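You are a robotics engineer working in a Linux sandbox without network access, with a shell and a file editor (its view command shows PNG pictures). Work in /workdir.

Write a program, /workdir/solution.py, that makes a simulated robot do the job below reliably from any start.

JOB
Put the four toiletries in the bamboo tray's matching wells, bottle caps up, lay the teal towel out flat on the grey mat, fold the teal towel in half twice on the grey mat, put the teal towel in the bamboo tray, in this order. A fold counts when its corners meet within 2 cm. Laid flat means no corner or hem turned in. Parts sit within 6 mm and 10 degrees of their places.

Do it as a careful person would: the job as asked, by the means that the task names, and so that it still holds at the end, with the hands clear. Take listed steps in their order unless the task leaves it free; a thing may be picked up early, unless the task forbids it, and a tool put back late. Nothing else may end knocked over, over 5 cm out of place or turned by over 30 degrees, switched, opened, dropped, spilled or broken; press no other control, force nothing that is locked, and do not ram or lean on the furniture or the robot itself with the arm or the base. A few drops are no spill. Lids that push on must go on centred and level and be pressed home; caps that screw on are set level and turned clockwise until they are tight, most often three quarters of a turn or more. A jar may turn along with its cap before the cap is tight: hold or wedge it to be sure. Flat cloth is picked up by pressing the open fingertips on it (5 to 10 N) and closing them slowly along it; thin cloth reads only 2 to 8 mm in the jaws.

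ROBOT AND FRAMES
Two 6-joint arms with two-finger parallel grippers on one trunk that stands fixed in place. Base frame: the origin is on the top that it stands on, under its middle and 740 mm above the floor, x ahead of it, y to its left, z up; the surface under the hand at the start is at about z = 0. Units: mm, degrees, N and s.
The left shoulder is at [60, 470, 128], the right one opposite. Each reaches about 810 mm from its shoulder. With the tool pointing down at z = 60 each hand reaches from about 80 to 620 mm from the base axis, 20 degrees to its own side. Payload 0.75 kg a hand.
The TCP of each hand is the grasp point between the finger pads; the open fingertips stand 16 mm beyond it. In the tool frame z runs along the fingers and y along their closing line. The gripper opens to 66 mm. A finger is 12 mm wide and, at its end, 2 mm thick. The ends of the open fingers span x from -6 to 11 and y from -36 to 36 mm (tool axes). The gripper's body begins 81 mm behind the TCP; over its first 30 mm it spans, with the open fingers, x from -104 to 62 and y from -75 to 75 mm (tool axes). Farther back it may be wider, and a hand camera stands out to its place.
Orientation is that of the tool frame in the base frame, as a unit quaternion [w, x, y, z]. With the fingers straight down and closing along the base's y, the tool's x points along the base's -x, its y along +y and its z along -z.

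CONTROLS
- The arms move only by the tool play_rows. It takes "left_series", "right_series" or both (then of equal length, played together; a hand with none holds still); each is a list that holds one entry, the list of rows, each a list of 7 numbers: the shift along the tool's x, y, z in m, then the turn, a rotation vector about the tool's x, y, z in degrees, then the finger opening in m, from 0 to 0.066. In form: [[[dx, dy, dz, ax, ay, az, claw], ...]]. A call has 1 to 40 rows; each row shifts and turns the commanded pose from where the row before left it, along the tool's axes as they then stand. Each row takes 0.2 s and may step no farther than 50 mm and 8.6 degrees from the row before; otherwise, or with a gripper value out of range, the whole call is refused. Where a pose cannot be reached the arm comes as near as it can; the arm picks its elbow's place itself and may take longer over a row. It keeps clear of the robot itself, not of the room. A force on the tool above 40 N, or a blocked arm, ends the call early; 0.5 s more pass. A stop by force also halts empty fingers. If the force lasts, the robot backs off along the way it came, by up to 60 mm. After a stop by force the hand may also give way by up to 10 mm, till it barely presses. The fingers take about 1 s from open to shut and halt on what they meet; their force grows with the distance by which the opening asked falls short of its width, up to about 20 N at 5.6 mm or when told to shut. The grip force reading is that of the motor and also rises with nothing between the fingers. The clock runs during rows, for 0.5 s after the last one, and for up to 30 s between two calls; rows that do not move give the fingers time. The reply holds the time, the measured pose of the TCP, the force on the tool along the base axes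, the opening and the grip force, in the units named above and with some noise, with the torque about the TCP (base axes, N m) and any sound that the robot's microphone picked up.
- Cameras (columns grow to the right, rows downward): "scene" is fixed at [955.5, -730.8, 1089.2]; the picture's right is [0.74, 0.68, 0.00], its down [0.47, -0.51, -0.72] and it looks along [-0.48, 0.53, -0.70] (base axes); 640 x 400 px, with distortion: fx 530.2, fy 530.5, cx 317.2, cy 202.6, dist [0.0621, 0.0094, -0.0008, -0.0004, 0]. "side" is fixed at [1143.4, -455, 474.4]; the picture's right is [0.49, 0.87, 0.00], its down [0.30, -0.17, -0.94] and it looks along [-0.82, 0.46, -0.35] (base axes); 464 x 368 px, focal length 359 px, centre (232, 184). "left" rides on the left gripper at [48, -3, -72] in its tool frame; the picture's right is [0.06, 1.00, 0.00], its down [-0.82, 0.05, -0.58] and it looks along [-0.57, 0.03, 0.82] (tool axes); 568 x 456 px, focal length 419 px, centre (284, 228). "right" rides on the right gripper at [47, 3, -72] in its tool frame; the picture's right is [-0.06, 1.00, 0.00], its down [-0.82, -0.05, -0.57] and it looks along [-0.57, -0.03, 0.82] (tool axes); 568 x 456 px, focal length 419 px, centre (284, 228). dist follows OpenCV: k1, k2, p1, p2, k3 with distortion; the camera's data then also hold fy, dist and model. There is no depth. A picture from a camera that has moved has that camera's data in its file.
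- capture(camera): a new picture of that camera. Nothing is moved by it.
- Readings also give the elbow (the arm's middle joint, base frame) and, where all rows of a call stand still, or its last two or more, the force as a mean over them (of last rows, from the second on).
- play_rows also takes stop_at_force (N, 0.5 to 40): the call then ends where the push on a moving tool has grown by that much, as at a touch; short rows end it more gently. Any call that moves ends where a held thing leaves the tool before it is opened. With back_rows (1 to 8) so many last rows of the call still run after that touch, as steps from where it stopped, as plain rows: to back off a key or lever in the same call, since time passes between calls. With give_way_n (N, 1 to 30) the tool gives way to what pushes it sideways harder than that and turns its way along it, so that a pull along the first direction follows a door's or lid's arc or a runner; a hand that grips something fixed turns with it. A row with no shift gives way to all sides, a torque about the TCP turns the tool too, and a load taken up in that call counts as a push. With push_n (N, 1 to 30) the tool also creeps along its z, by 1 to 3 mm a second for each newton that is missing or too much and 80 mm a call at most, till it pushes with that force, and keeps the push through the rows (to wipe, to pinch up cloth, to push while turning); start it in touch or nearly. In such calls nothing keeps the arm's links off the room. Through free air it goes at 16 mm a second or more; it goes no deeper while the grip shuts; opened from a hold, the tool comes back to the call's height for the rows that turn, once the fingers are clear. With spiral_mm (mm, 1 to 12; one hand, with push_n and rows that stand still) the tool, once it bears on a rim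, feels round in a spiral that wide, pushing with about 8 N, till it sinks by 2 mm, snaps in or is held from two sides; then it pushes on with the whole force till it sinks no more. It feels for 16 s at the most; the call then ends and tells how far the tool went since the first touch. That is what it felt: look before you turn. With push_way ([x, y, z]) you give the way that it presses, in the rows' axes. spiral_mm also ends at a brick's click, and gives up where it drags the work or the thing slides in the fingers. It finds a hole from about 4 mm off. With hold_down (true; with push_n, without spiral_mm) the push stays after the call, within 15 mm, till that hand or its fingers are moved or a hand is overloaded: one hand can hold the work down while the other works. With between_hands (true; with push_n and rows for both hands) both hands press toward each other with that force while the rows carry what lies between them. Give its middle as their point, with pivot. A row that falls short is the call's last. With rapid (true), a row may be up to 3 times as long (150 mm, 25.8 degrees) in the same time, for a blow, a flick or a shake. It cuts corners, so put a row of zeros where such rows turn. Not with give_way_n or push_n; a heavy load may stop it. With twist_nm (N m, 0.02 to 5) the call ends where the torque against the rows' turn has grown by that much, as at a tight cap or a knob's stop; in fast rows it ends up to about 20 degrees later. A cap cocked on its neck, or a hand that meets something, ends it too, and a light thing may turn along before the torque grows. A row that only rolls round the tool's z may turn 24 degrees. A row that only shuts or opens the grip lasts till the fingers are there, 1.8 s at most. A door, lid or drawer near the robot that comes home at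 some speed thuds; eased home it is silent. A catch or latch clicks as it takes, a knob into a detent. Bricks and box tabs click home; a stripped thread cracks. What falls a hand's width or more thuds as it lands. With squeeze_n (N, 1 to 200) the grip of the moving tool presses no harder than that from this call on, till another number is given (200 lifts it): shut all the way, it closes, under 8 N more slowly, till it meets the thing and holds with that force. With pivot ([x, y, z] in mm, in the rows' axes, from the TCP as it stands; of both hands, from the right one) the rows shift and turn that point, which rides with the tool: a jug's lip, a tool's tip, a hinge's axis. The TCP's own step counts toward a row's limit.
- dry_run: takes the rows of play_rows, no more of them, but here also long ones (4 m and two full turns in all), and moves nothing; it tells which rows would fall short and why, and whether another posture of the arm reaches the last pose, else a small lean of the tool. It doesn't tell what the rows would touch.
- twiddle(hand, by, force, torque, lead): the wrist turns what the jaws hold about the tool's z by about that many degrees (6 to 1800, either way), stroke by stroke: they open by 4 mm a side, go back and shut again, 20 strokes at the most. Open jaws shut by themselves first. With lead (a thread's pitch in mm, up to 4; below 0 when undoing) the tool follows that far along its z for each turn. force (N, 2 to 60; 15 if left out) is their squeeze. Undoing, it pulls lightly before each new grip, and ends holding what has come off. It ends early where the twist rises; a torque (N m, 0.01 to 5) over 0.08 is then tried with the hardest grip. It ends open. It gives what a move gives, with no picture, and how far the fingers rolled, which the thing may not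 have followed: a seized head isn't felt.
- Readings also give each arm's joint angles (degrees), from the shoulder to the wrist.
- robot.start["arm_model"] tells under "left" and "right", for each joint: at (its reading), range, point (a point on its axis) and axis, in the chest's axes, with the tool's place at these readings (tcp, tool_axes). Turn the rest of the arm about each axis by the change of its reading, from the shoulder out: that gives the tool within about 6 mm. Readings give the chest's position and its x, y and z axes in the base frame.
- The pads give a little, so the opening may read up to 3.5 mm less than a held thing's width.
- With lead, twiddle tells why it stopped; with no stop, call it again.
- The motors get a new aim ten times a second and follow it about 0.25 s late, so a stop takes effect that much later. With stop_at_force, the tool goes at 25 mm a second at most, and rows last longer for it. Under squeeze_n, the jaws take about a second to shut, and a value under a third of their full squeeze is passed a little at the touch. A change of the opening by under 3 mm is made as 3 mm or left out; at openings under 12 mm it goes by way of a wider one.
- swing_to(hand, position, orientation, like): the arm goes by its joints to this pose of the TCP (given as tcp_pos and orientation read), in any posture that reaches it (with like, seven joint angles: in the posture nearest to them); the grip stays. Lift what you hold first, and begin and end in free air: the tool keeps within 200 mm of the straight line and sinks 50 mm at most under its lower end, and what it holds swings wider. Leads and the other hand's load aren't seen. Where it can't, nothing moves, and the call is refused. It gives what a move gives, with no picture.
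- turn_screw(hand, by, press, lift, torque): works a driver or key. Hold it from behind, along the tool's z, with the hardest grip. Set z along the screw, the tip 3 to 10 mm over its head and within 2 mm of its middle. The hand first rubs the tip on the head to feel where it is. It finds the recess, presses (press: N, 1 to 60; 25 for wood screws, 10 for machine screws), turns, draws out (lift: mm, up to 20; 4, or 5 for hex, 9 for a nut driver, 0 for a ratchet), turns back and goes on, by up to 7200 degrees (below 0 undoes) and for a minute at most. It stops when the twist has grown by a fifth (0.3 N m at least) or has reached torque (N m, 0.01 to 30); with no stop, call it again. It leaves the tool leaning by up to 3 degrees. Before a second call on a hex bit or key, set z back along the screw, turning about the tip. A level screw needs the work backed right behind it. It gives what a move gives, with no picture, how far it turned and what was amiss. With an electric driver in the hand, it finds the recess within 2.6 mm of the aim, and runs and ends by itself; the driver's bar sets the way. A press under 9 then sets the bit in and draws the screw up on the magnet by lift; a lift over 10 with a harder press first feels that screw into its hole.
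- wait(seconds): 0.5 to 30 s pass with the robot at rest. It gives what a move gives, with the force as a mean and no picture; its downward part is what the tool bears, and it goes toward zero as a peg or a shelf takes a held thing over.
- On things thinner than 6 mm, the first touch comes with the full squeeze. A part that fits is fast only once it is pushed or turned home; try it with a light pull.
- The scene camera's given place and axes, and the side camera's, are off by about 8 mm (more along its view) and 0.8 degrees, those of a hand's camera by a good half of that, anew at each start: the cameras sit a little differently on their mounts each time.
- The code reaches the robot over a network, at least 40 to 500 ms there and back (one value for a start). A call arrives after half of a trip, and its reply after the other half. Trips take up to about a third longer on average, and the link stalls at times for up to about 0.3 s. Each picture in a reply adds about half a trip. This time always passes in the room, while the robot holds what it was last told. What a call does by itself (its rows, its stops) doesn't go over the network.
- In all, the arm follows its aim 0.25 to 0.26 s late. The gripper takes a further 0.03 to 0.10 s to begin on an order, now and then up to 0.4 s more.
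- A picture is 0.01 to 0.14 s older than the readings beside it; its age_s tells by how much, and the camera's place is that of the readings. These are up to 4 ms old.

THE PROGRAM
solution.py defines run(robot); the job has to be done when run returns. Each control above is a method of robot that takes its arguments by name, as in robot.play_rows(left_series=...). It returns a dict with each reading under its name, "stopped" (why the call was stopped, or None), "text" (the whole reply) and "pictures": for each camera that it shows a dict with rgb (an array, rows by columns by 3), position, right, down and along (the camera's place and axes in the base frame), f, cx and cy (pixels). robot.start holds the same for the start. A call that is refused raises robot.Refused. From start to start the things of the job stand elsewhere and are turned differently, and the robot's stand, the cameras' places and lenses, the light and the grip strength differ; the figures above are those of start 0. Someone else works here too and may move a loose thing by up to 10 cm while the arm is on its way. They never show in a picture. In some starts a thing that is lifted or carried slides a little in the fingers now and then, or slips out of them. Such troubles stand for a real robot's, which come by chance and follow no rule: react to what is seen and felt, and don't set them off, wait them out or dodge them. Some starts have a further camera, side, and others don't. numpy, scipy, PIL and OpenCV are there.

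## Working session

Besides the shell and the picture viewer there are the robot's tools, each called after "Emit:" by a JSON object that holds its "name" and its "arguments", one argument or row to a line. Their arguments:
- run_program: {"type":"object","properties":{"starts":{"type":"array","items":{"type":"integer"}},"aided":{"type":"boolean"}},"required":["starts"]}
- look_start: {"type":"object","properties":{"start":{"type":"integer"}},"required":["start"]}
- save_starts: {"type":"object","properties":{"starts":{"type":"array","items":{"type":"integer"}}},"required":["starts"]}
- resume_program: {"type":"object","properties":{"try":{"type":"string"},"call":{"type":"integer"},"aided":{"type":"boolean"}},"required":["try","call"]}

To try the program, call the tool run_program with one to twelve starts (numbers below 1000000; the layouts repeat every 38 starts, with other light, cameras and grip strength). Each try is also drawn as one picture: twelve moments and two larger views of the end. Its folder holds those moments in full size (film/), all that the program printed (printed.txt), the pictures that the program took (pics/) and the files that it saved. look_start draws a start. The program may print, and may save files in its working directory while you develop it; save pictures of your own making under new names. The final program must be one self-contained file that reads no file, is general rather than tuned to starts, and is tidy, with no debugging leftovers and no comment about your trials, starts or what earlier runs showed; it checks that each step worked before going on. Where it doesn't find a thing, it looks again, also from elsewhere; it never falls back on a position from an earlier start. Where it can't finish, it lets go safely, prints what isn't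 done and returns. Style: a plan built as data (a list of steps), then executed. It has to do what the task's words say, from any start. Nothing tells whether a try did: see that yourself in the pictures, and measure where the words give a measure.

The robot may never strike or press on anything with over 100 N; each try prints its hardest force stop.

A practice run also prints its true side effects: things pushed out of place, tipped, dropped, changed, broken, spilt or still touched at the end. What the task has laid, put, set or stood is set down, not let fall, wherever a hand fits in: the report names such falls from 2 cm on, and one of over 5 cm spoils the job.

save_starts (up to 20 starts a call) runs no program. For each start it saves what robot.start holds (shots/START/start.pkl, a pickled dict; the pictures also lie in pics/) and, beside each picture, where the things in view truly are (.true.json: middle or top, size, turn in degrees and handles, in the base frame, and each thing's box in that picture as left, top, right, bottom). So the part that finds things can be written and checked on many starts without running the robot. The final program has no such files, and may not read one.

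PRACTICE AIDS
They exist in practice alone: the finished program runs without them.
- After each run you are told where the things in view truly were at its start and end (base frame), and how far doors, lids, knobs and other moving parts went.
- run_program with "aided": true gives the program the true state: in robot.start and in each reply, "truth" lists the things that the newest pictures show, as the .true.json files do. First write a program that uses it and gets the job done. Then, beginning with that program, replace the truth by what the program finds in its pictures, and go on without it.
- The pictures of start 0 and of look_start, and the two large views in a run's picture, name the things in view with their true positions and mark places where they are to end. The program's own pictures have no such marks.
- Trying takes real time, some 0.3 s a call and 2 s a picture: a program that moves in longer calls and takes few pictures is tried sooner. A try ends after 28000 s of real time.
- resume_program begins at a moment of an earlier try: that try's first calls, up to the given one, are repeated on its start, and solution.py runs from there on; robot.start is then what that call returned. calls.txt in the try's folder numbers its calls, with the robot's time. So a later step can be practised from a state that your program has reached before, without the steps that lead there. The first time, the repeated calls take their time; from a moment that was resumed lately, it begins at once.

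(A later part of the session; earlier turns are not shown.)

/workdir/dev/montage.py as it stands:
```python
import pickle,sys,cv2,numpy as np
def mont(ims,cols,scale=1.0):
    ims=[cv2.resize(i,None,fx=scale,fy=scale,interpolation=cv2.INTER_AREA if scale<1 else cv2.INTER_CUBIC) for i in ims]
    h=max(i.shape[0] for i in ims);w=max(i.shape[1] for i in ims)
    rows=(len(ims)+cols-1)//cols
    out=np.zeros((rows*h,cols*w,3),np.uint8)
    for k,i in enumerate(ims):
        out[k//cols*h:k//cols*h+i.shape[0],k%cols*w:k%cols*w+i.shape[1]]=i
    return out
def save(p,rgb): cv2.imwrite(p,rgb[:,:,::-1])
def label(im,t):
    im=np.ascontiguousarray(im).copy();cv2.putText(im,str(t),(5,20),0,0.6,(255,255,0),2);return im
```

View /workdir/view/scene0.png

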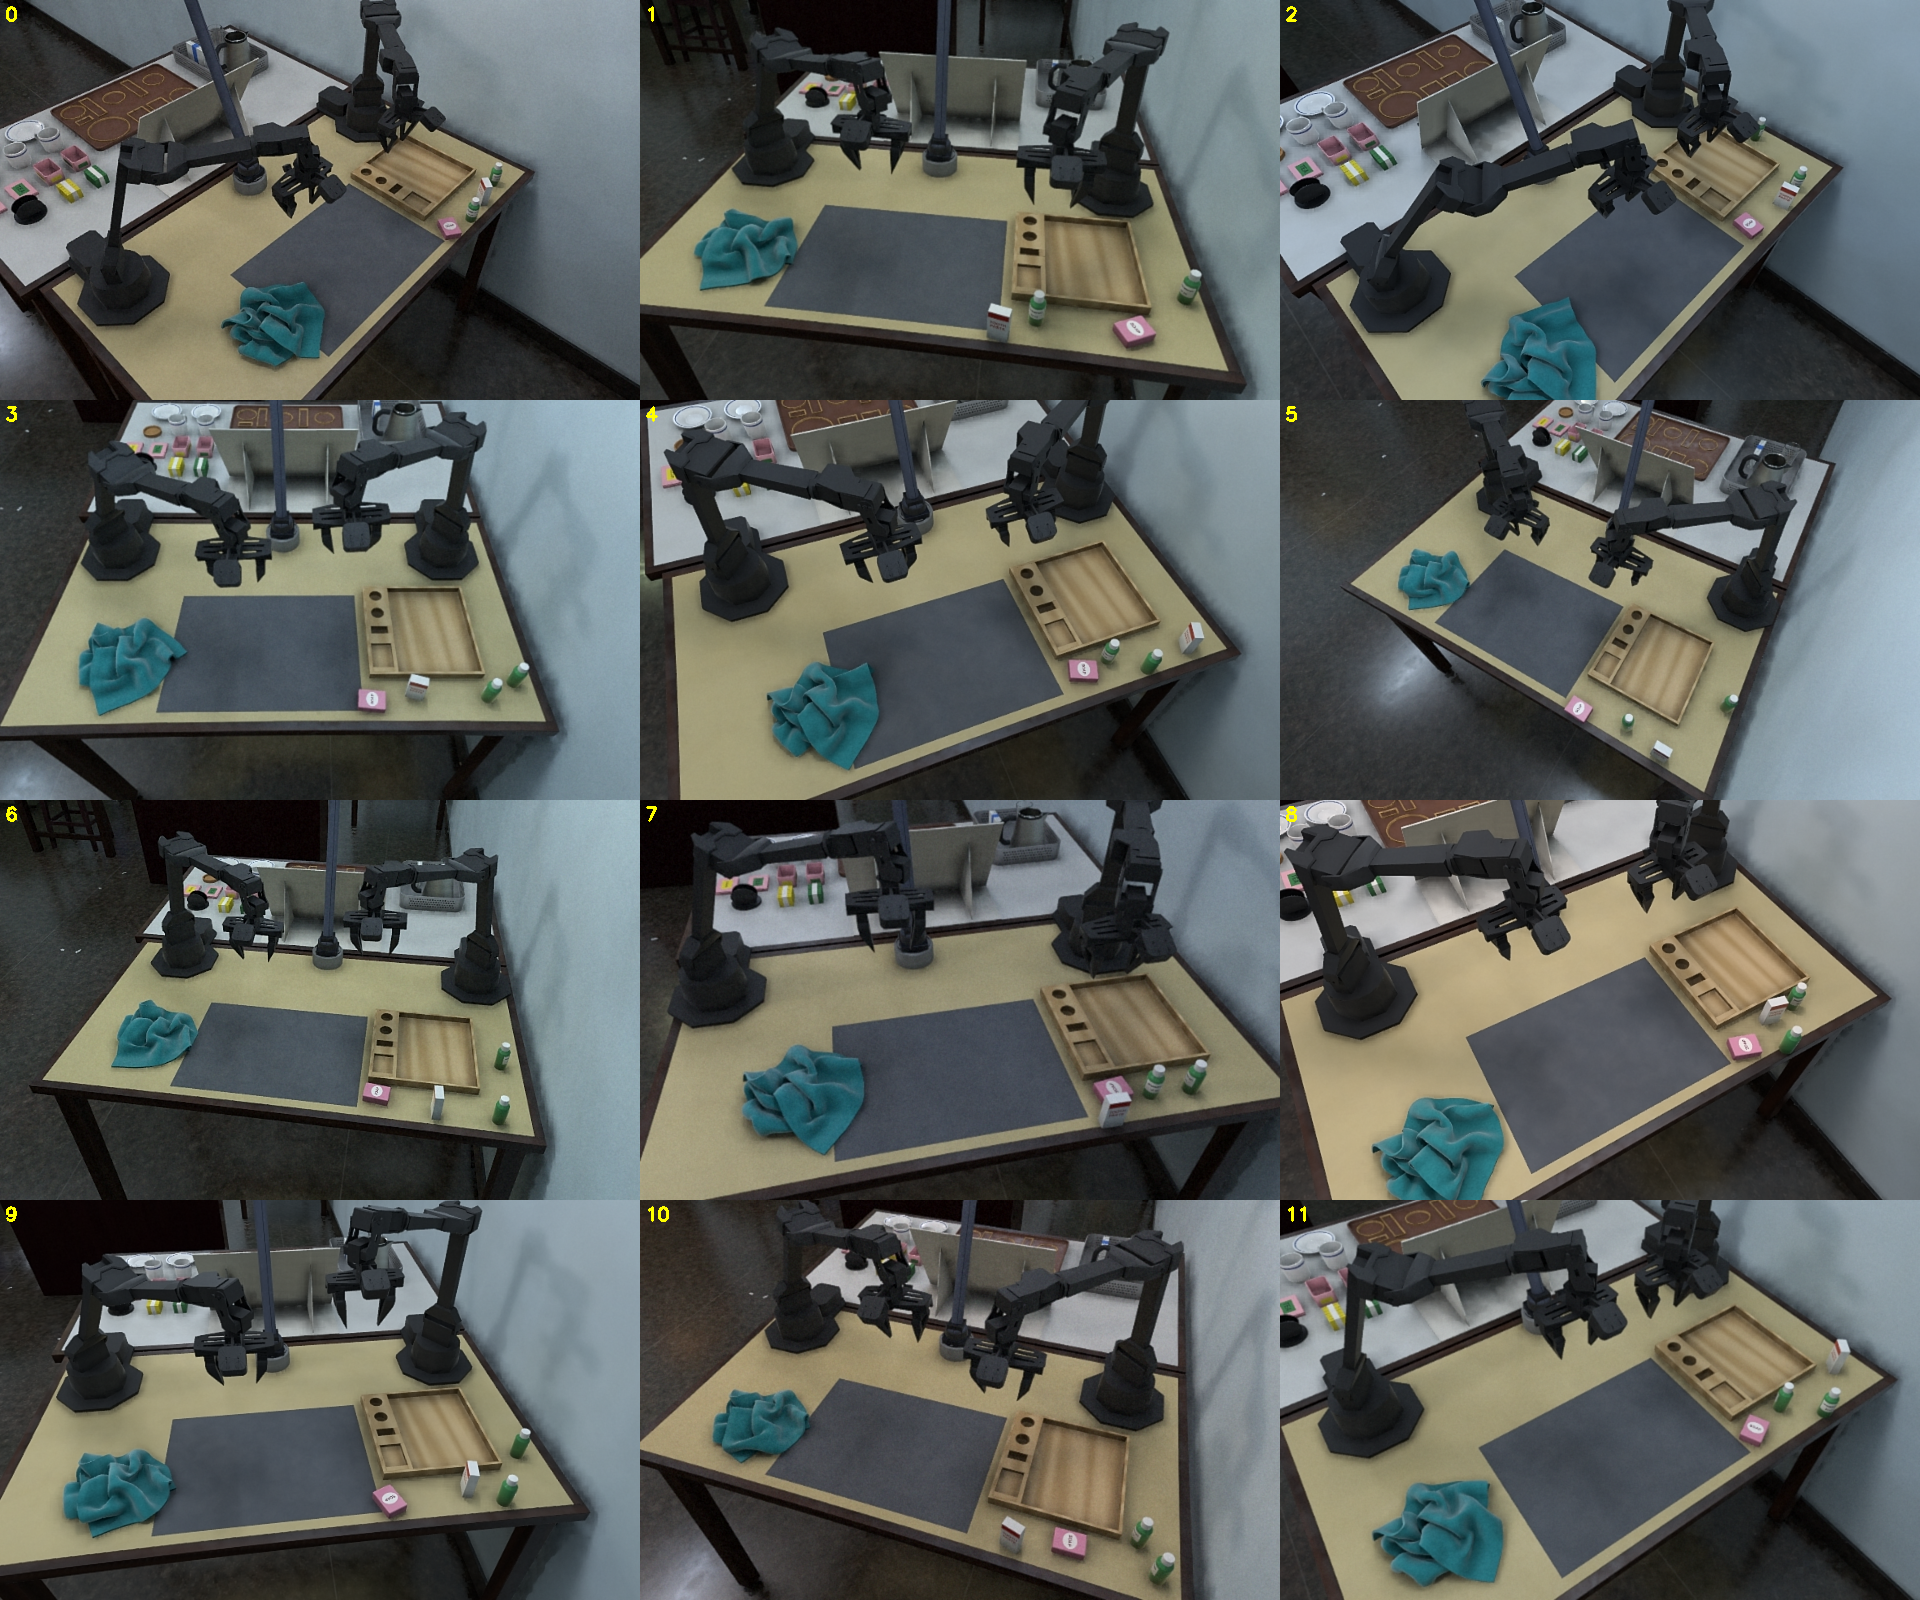

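View /workdir/view/scene12.png

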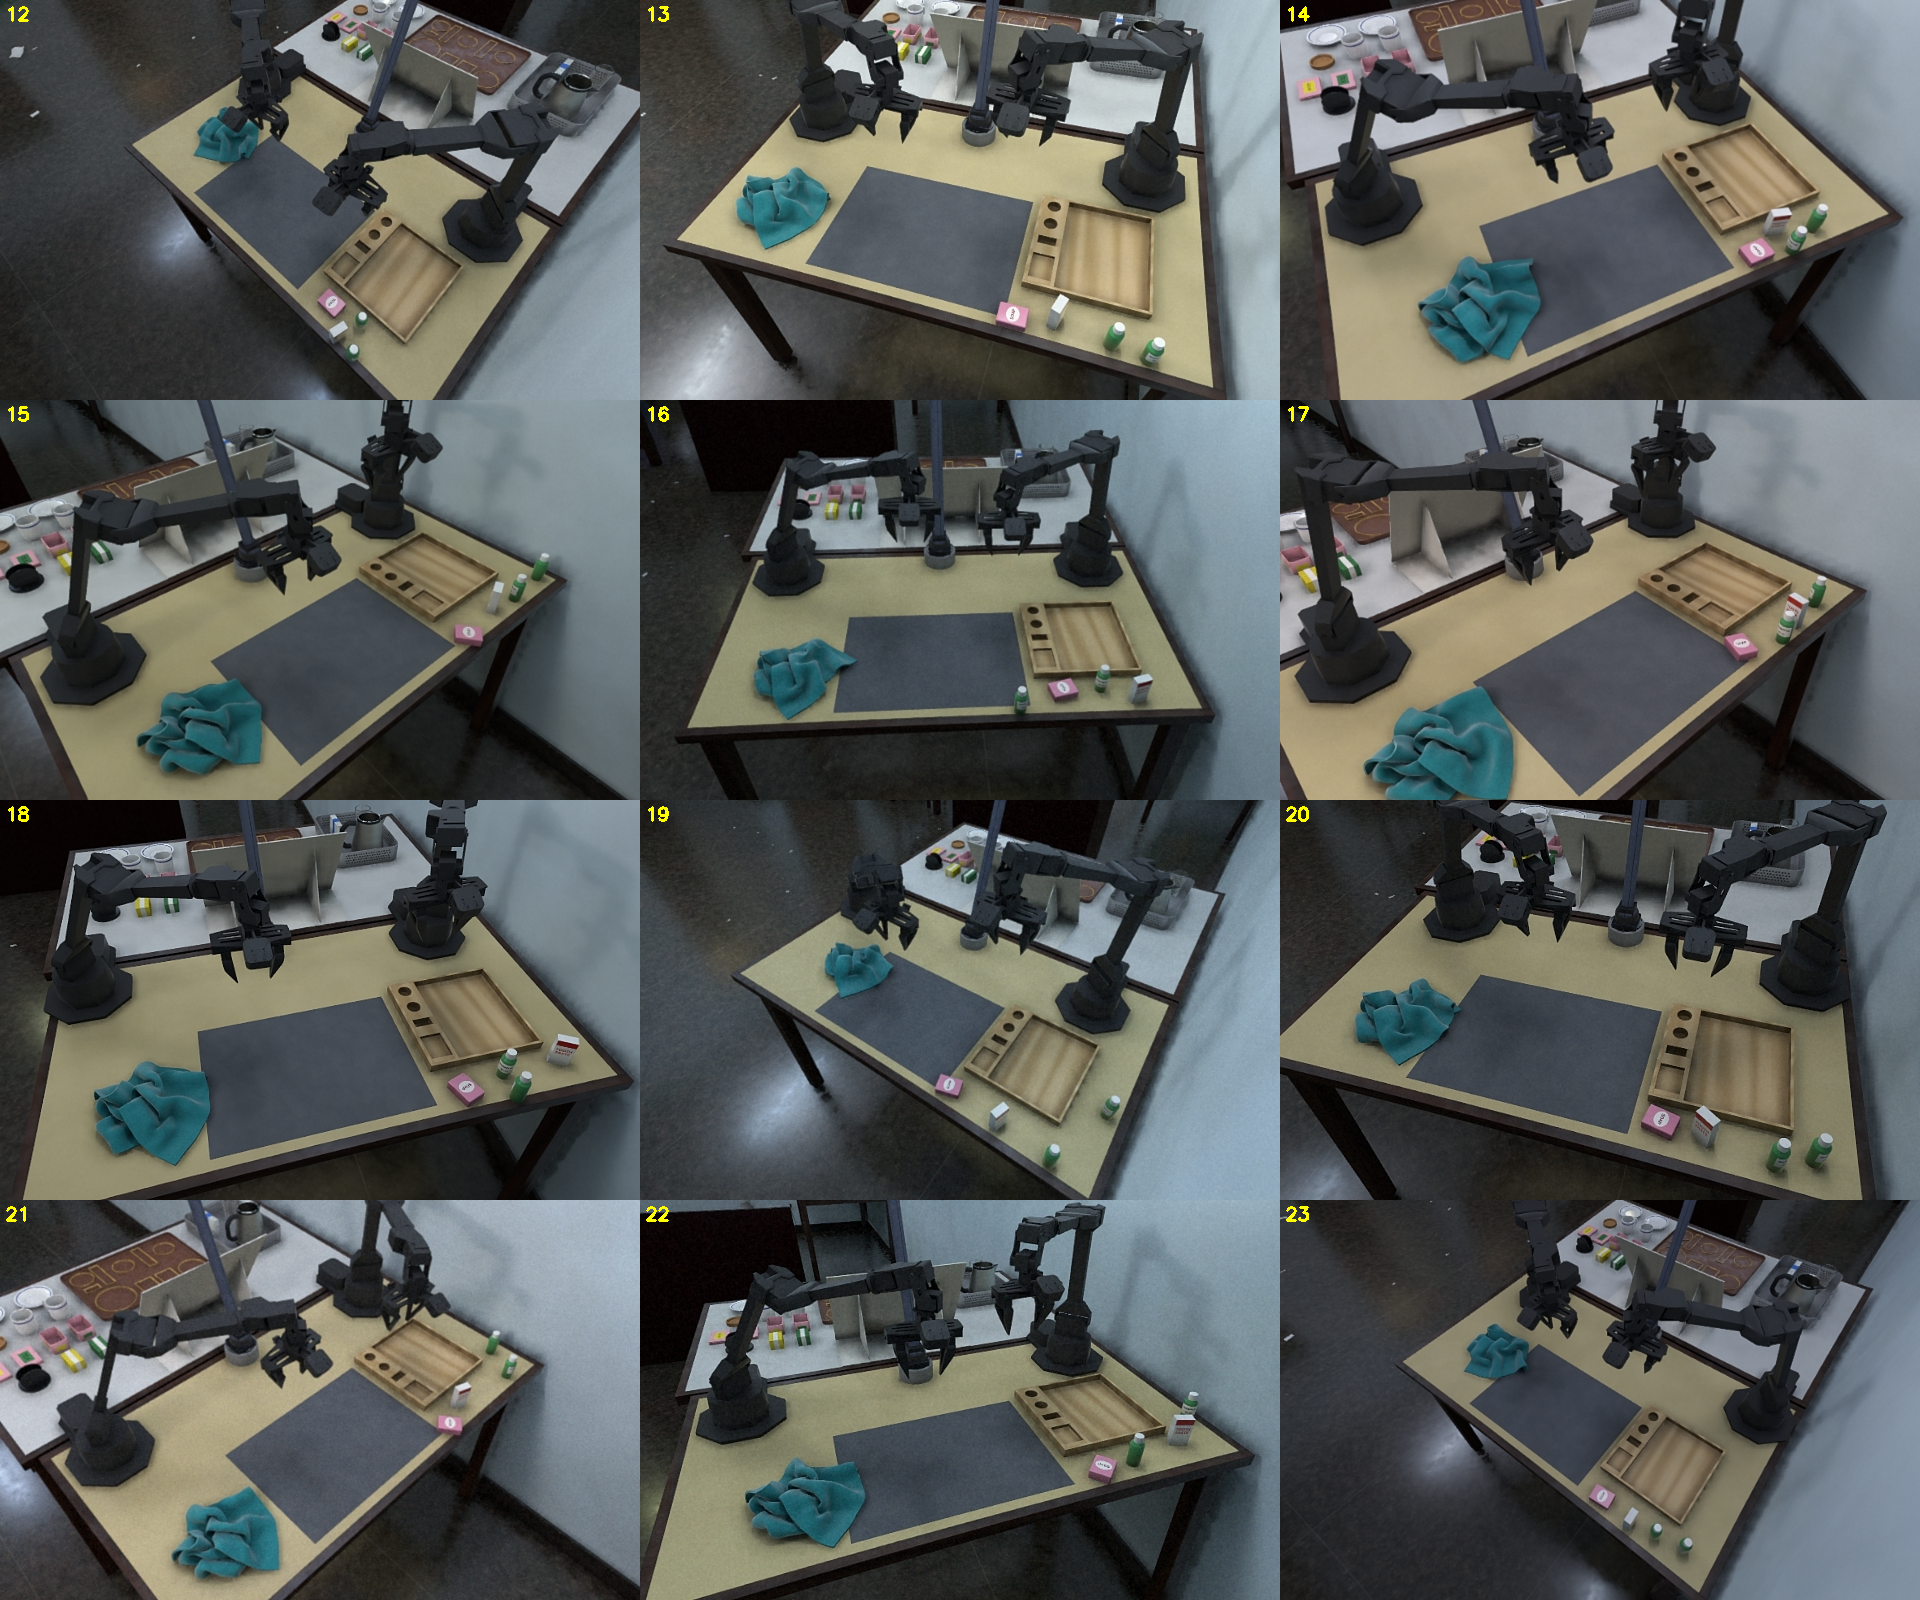

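```bash
cd /workdir; cat > solution.py <<'E'
import numpy as np, pickle, os, time, sys
from scipy.spatial.transform import Rotation as Ro
def R_of(q): return Ro.from_quat([q[1],q[2],q[3],q[0]]).as_matrix()
def run(robot):
    print(os.getcwd(), os.listdir('.'), [a for a in dir(robot) if not a.startswith('_')])
    s=robot.start
    print(s.keys())
    t=time.time()
    r=robot.play_rows(left_series=[[[0,0,-0.02,0,0,0,0.066]]*3])
    print(time.time()-t, r.keys(), r['pictures'].keys()); print(r['text'])
    t=time.time()
    r=robot.capture(camera='scene')
    print(time.time()-t, r.keys(), r['pictures'].keys()); print(r['text'])
    print(r.get('truth'))
    t=time.time()
    r=robot.dry_run(left_series=[[[-0.3,0,0,0,0,0,0.066],[-0.3,0,0,0,0,0,0.066]]])
    print(time.time()-t, r.keys()); print(r['text'])
    t=time.time()
    r=robot.wait(seconds=0.5)
    print(time.time()-t, r.keys()); print(r['text'])
    t=time.time()
    r=robot.swing_to(hand='left',position=[250,330,200],orientation=[0,0,1,0])
    print(time.time()-t, r.keys()); print(r['text'])
    r=robot.capture(camera='left')
    r=robot.swing_to(hand='right',position=[280,-295,200],orientation=[0,0,1,0])
    print(r['text'])
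    r=robot.capture(camera='right')
    print(r['text'])
    t=time.time()
    r=robot.play_rows(left_series=[[[0,0,0,0,0,0,0.0]]*40],right_series=[[[0,0,0,0,0,0,0.0]]*40])
    print(time.time()-t, r.keys(), r['pictures'].keys()); print(r['text'])
    r=robot.capture(camera='right')
E
```

```text
(no output)
```

Emit:
{"name": "run_program", "arguments": {
  "starts": [0],
  "aided": true
}}

```text
start 0: the program ran to its end; ended at 17 s after 10 calls; force stops 0; side effects: none; picture: runs/003_start0/film.png
truly, at the start (base frame, mm): boxed soap middle [543.0, 242.0, 11.0], turned 55.0 degrees; toothpaste carton middle [548.0, 405.0, 38.0], turned -41.0 degrees; little shampoo bottle middle [562.0, 322.0, 39.0], turned 7.0 degrees; little shampoo bottle middle [534.0, 494.0, 39.0], turned 70.0 degrees; teal towel middle [405.0, -295.0, 21.0], its own corners [[426.0, -331.0, 3.0], [330.0, -385.0, 16.0], [382.0, -164.0, 3.0], [542.0, -282.0, 3.0]], 33% lying open; grey mat top [385.0, -30.0, 0.0], turned 90.0 degrees; bamboo tray top [338.0, 391.0, 6.0], turned 90.0 degrees; bamboo tray middle [338.0, 360.0, 12.0], turned 90.0 degrees
truly, at the end (base frame, mm): boxed soap middle [543.0, 242.0, 11.0], turned 55.0 degrees; toothpaste carton middle [548.0, 405.0, 38.0], turned -41.0 degrees; little shampoo bottle middle [562.0, 322.0, 39.0], turned 7.0 degrees; little shampoo bottle middle [534.0, 494.0, 39.0], turned 70.0 degrees; teal towel middle [405.0, -295.0, 21.0], its own corners [[426.0, -331.0, 3.0], [330.0, -385.0, 16.0], [382.0, -164.0, 3.0], [542.0, -282.0, 3.0]], 33% lying open; grey mat top [385.0, -30.0, 0.0], turned 90.0 degrees; bamboo tray top [338.0, 391.0, 6.0], turned 90.0 degrees; bamboo tray middle [338.0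, 360.0, 12.0], turned 90.0 degrees
, -1.2]
right_wrist_torque: [0.27, -0.07, 0.04]
right_finger_gap: 66.0
right_grip_force: 0.1
right_joint angles: [52.5, 19.1, 0.0, 65.4, -0.1, 96.5, 52.4]
right_elbow: [154.0, -346.8, 392.1]
chest position: [-0.0, -0.1, 128.0]
chest axes: [[1.0, 0.0, 0.0], [0.0, 1.0, 0.0], [0.0, 0.0, 1.0]]
time_s: 7.0
left_tcp_pos: [249.9, 330.1, 196.1]
left_orientation: [-0.007, 0.003, 1.0, 0.004]
left_wrist_force: [5.5, -4.6, 3.6]
left_wrist_torque: [0.18, 0.14, 0.02]
left_finger_gap: 66.0
left_grip_force: 0.1
left_joint angles: [36.4, -22.3, 0.0, 118.5, 0.1, 84.8, 36.0]
left_elbow: [13.2, 505.1, 427.9]
right_tcp_pos: [280.2, -294.2, 194.9]
right_orientation: [-0.008, -0.001, 1.0, -0.008]
right_wrist_force: [7.6, 6.5, 3.1]
right_wrist_torque: [-0.19, 0.2, 0.0]
right_finger_gap: 66.0
right_grip_force: 0.0
right_joint angles: [38.7, -13.3, 0.0, 110.8, -0.1, 83.8, 38.6]
right_elbow: [51.2, -476.9, 433.9]
chest position: [-0.0, -0.1, 128.0]
chest axes: [[1.0, 0.0, 0.0], [0.0, 1.0, 0.0], [0.0, 0.0, 1.0]]
taken
11.249665260314941 dict_keys(['stopped', 'text', 'time_s', 'left_tcp_pos', 'left_orientation', 'left_wrist_force', 'left_mean force', 'left_wrist_torque', 'left_finger_gap', 'left_grip_force', 'left_joint angles', 'left_elbow', 'right_tcp_pos', 'right_orientation', 'right_wrist_force', 'right_mean force', 'right_wrist_torque', 'right_finger_gap', 'right_grip_force', 'right_joint angles', 'right_elbow', "left joints allow a turn about the tool's z of", "right joints allow a turn about the tool's z of", 'chest position', 'chest axes', 'truth', 'pictures']) dict_keys([])
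time_s: 16.8
left_tcp_pos: [249.3, 330.6, 195.7]
left_orientation: [-0.006, 0.002, 1.0, 0.005]
left_wrist_force: [4.5, -3.9, 1.5]
left_mean force: [5.22, -3.75, 1.97]
left_wrist_torque: [-0.01, 0.14, -0.02]
left_finger_gap: 0.0
left_grip_force: 14.3
left_joint angles: [36.4, -22.5, 0.0, 118.7, -0.1, 84.7, 36.2]
left_elbow: [11.9, 505.0, 428.1]
right_tcp_pos: [279.7, -294.9, 194.4]
right_orientation: [-0.007, -0.001, 1.0, -0.007]
right_wrist_force: [2.6, 3.6, 0.9]
right_mean force: [4.06, 3.46, 0.94]
right_wrist_torque: [-0.03, -0.05, 0.01]
right_finger_gap: 0.0
right_grip_force: 15.8
right_joint angles: [38.6, -13.6, 0.0, 111.2, -0.1, 83.6, 38.4]
right_elbow: [50.0, -477.9, 434.0]
left joints allow a turn about the tool's z of: [210.0, -130.0]
right joints allow a turn about the tool's z of: [130.0, -210.0]
chest position: [-0.0, -0.1, 128.0]
chest axes: [[1.0, 0.0, 0.0], [0.0, 1.0, 0.0], [0.0, 0.0, 1.0]]
```

```bash
cd /workdir; ls -R runs/003_start0; cat runs/003_start0/calls.txt; head -c 6000 runs/003_start0/printed.txt
```

```text
runs/003_start0:
calls.txt
film
film.png
pics
printed.txt
solution.py

runs/003_start0/film:
00_0s.png
01_0s.png
02_1s.png
03_1s.png
04_1s.png
05_7s.png
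06_7s.png
07_17s.png
08_17s.png
09_17s.png
10_17s.png
11_17s.png

runs/003_start0/pics:
000_left.json
000_left.png
000_right.json
000_right.png
000_scene.json
000_scene.png
000_side.json
000_side.png
002_scene.json
002_scene.png
006_left.json
006_left.png
009_right.json
009_right.png
012_right.json
012_right.png
1 1.2 s play_rows
2 1.5 s capture
3 1.8 s dry_run
4 3.0 s wait
5 4.8 s swing_to
6 5.1 s capture
7 7.0 s swing_to
8 7.2 s capture
9 16.8 s play_rows
10 17.0 s capture
/workdir/runs/003_start0 ['.link', 'solution.py', 'printed.txt', 'pics'] ['Refused', 'start']
dict_keys(['stopped', 'text', 'time_s', 'left_tcp_pos', 'left_orientation', 'left_wrist_force', 'left_wrist_torque', 'left_finger_gap', 'left_grip_force', 'left_joint angles', 'left_elbow', 'right_tcp_pos', 'right_orientation', 'right_wrist_force', 'right_wrist_torque', 'right_finger_gap', 'right_grip_force', 'right_joint angles', 'right_elbow', 'chest position', 'chest axes', 'truth', 'pictures', 'arm_model'])
1.7044718265533447 dict_keys(['stopped', 'text', 'time_s', 'left_tcp_pos', 'left_orientation', 'left_wrist_force', 'left_wrist_torque', 'left_finger_gap', 'left_grip_force', 'left_joint angles', 'left_elbow', 'right_tcp_pos', 'right_orientation', 'right_wrist_force', 'right_wrist_torque', 'right_finger_gap', 'right_grip_force', 'right_joint angles', 'right_elbow', "left joints allow a turn about the tool's z of", 'chest position', 'chest axes', 'truth', 'pictures']) dict_keys([])
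time_s: 1.2
left_tcp_pos: [352.5, 222.5, 282.8]
left_orientation: [-0.005, 0.002, 1.0, 0.004]
left_wrist_force: [-8.6, 7.0, -7.4]
left_wrist_torque: [-0.05, -0.15, 0.04]
left_finger_gap: 66.0
left_grip_force: 0.1
left_joint angles: [40.2, 6.4, 0.0, 71.5, 0.0, 103.0, 39.9]
left_elbow: [131.1, 409.9, 419.1]
right_tcp_pos: [334.0, -113.0, 221.1]
right_orientation: [-0.003, 0.0, 1.0, -0.007]
right_wrist_force: [-2.1, -1.9, -1.7]
right_wrist_torque: [0.28, -0.07, -0.01]
right_finger_gap: 66.0
right_grip_force: 0.1
right_joint angles: [52.5, 19.1, 0.0, 65.4, -0.1, 96.4, 52.4]
right_elbow: [154.0, -346.8, 392.1]
left joints allow a turn about the tool's z of: [210.0, -130.0]
chest position: [-0.0, -0.1, 128.0]
chest axes: [[1.0, 0.0, 0.0], [0.0, 1.0, 0.0], [0.0, 0.0, 1.0]]
1.5935628414154053 dict_keys(['stopped', 'text', 'taken', 'truth', 'pictures']) dict_keys(['scene'])
taken
[{'name': 'boxed soap', 'centre': [543.0, 242.0, 11.0], 'size': [46.0, 62.0, 22.0], 'yaw': 55.0, 'tilt': 0, 'foot_top_z': [0.0, 22.0]}, {'name': 'toothpaste carton', 'centre': [548.0, 405.0, 38.0], 'size': [40.0, 20.0, 75.0], 'yaw': -41.0, 'tilt': 0, 'foot_top_z': [0.0, 75.0]}, {'name': 'little shampoo bottle', 'centre': [562.0, 322.0, 39.0], 'size': [30.0, 30.0, 78.0], 'yaw': 7.0, 'tilt': 0, 'foot_top_z': [0.0, 78.0]}, {'name': 'little shampoo bottle', 'centre': [534.0, 494.0, 39.0], 'size': [30.0, 30.0, 78.0], 'yaw': 70.0, 'tilt': 0, 'foot_top_z': [0.0, 78.0]}, {'name': 'teal towel', 'centre': [405.0, -295.0, 21.0], 'corners': [[330.0, -385.0, 16.0], [542.0, -282.0, 3.0], [382.0, -164.0, 3.0], [295.0, -271.0, 23.0]], 'top_z': 68.0, 'own_corners': [[426.0, -331.0, 3.0], [330.0, -385.0, 16.0], [382.0, -164.0, 3.0], [542.0, -282.0, 3.0]], 'lies_open': 0.33}, {'name': 'grey mat', 'top': [385.0, -30.0, 0.0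], 'size': [470.0, 340.0], 'yaw': 90.0}, {'name': 'bamboo tray', 'top': [338.0, 391.0, 6.0], 'size': [196.0, 258.0], 'yaw': 90.0}, {'name': 'bamboo tray', 'centre': [338.0, 360.0, 12.0], 'size': [270.0, 270.0, 24.0], 'yaw': 90.0, 'tilt': 0, 'foot_top_z': [0.0, 24.0]}]
0.784569263458252 dict_keys(['stopped', 'text', 'left hand would fall short', 'truth', 'pictures'])
left hand would fall short: row 1, 2 (row 1: joint 5 at its end (1 is at the shoulder); short by 173.0 mm and 0.0 degrees; no clear posture reaches the last pose from here)
1.5998828411102295 dict_keys(['stopped', 'text', 'time_s', 'left_tcp_pos', 'left_orientation', 'left_wrist_force', 'left_mean force', 'left_wrist_torque', 'left_finger_gap', 'left_grip_force', 'left_joint angles', 'left_elbow', 'right_tcp_pos', 'right_orientation', 'right_wrist_force', 'right_mean force', 'right_wrist_torque', 'right_finger_gap', 'right_grip_force', 'right_joint angles', 'right_elbow', 'chest position', 'chest axes', 'truth', 'pictures'])
time_s: 3.0
left_tcp_pos: [352.6, 222.3, 283.4]
left_orientation: [-0.005, 0.002, 1.0, 0.004]
left_wrist_force: [-8.8, 6.0, -7.3]
left_mean force: [-8.35, 7.02, -7.58]
left_wrist_torque: [-0.06, -0.21, 0.11]
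left_finger_gap: 66.0
left_grip_force: 0.1
left_joint angles: [40.2, 6.5, 0.0, 71.2, 0.1, 103.1, 39.9]
left_elbow: [131.1, 409.9, 419.1]
right_tcp_pos: [334.0, -113.0, 221.1]
right_orientation: [-0.003, 0.0, 1.0, -0.007]
right_wrist_force: [-0.9, -3.0, -1.2]
right_mean force: [-1.49, -2.17, -1.96]
right_wrist_torque: [0.26, -0.08, 0.03]
right_finger_gap: 66.0
right_grip_force: 0.0
right_joint angles: [52.5, 19.1, 0.0, 65.4, -0.1, 96.4, 52.4]
right_elbow: [154.0, -346.8, 392.1]
chest position: [-0.0, -0.1, 128.0]
chest axes: [[1.0, 0.0, 0.0], [0.0, 1.0, 0.0], [0.0, 0.0, 1.0]]
2.448974370956421 dict_keys(['stopped', 'text', 'time_s', 'left_tcp_pos', 'left_orientation', 'left_wrist_force', 'left_wrist_torque', 'left_finger_gap', 'left_grip_force', 'left_joint angles', 'left_elbow', 'right_tcp_pos', 'right_orientation', 'right_wrist_force', 'right_wrist_torque', 'right_finger_gap', 'right_grip_force', 'right_joint angles', 'right_elbow', 'chest position', 'chest axes', 'truth', 'pictures'])
time_s: 4.8
left_tcp_pos: [250.2, 329.9, 196.5]
left_orientation: [-0.007, 0.003, 1.0, 0.004]
left_wrist_force: [5.9, -4.8, 3.7]
left_wrist_torque: [0.2, 0.16, 0.0]
left_finger_gap: 66.0
left_grip_force: 0.1
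left_joint angles: [36.4, -22.3, 0.0, 118.4, 0.0, 84.8, 36.1]
left_elbow: [13.2, 505.1, 427.9]
right_tcp_pos: [334.0, -113.0, 221.2]
right_orientation: [-0.003, -0.001, 1.0, -0.007]
right_wrist_force: [-1.1, -1.4, -1.2]
right_wrist_torque: [0.27, -0.07, 0.04]
right_finger_gap: 66.0
right_grip_force: 0.1
right_joint angles: [52.5, 19.1, 0.0, 65.4, -0.1, 96.5, 52.4]
right_elbow: [154.0, -346.8, 392.1]
chest position: [-0.0, -0.1, 128.0]
chest axes: [[1.0, 0.0, 0.0], [0.0, 1.0, 0.0], [0.0, 0.0, 1.0]]
time_s: 7.0
left_tcp_pos: [249.9, 330.1, 196.1]
left_orientation: [-0.007, 0.003, 1.0, 0.004]
left_wrist_force: [5.5, -4.6, 3.6]
left_wrist_torque: [0.18, 0.14, 0.02]
left_finger_gap: 66.0
left_grip_force: 0.1
left_joint angles: [36.4, -22.3, 0.0, 118.5, 0.1, 84.8, 36.0]
left_elbow:
```

```bash
cd /workdir; python3 -c "
import sys;sys.path.insert(0,'dev')
from montage import *
ims=[cv2.imread('runs/003_start0/pics/'+n)[:,:,::-1] for n in ['006_left.png','009_right.png','012_right.png']]
save('view/a.png',mont(ims,3))
"; cat runs/003_start0/pics/006_left.json
```

```text
{"position": [202.7, 325.7, 268.3], "right": [-0.0534, 0.9986, 0.0104], "down": [0.8241, 0.0381, 0.5652], "along": [0.5639, 0.0387, -0.8249], "f": 418.7, "cx": 284.0, "cy": 228.0, "age_s": 0.068}
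```

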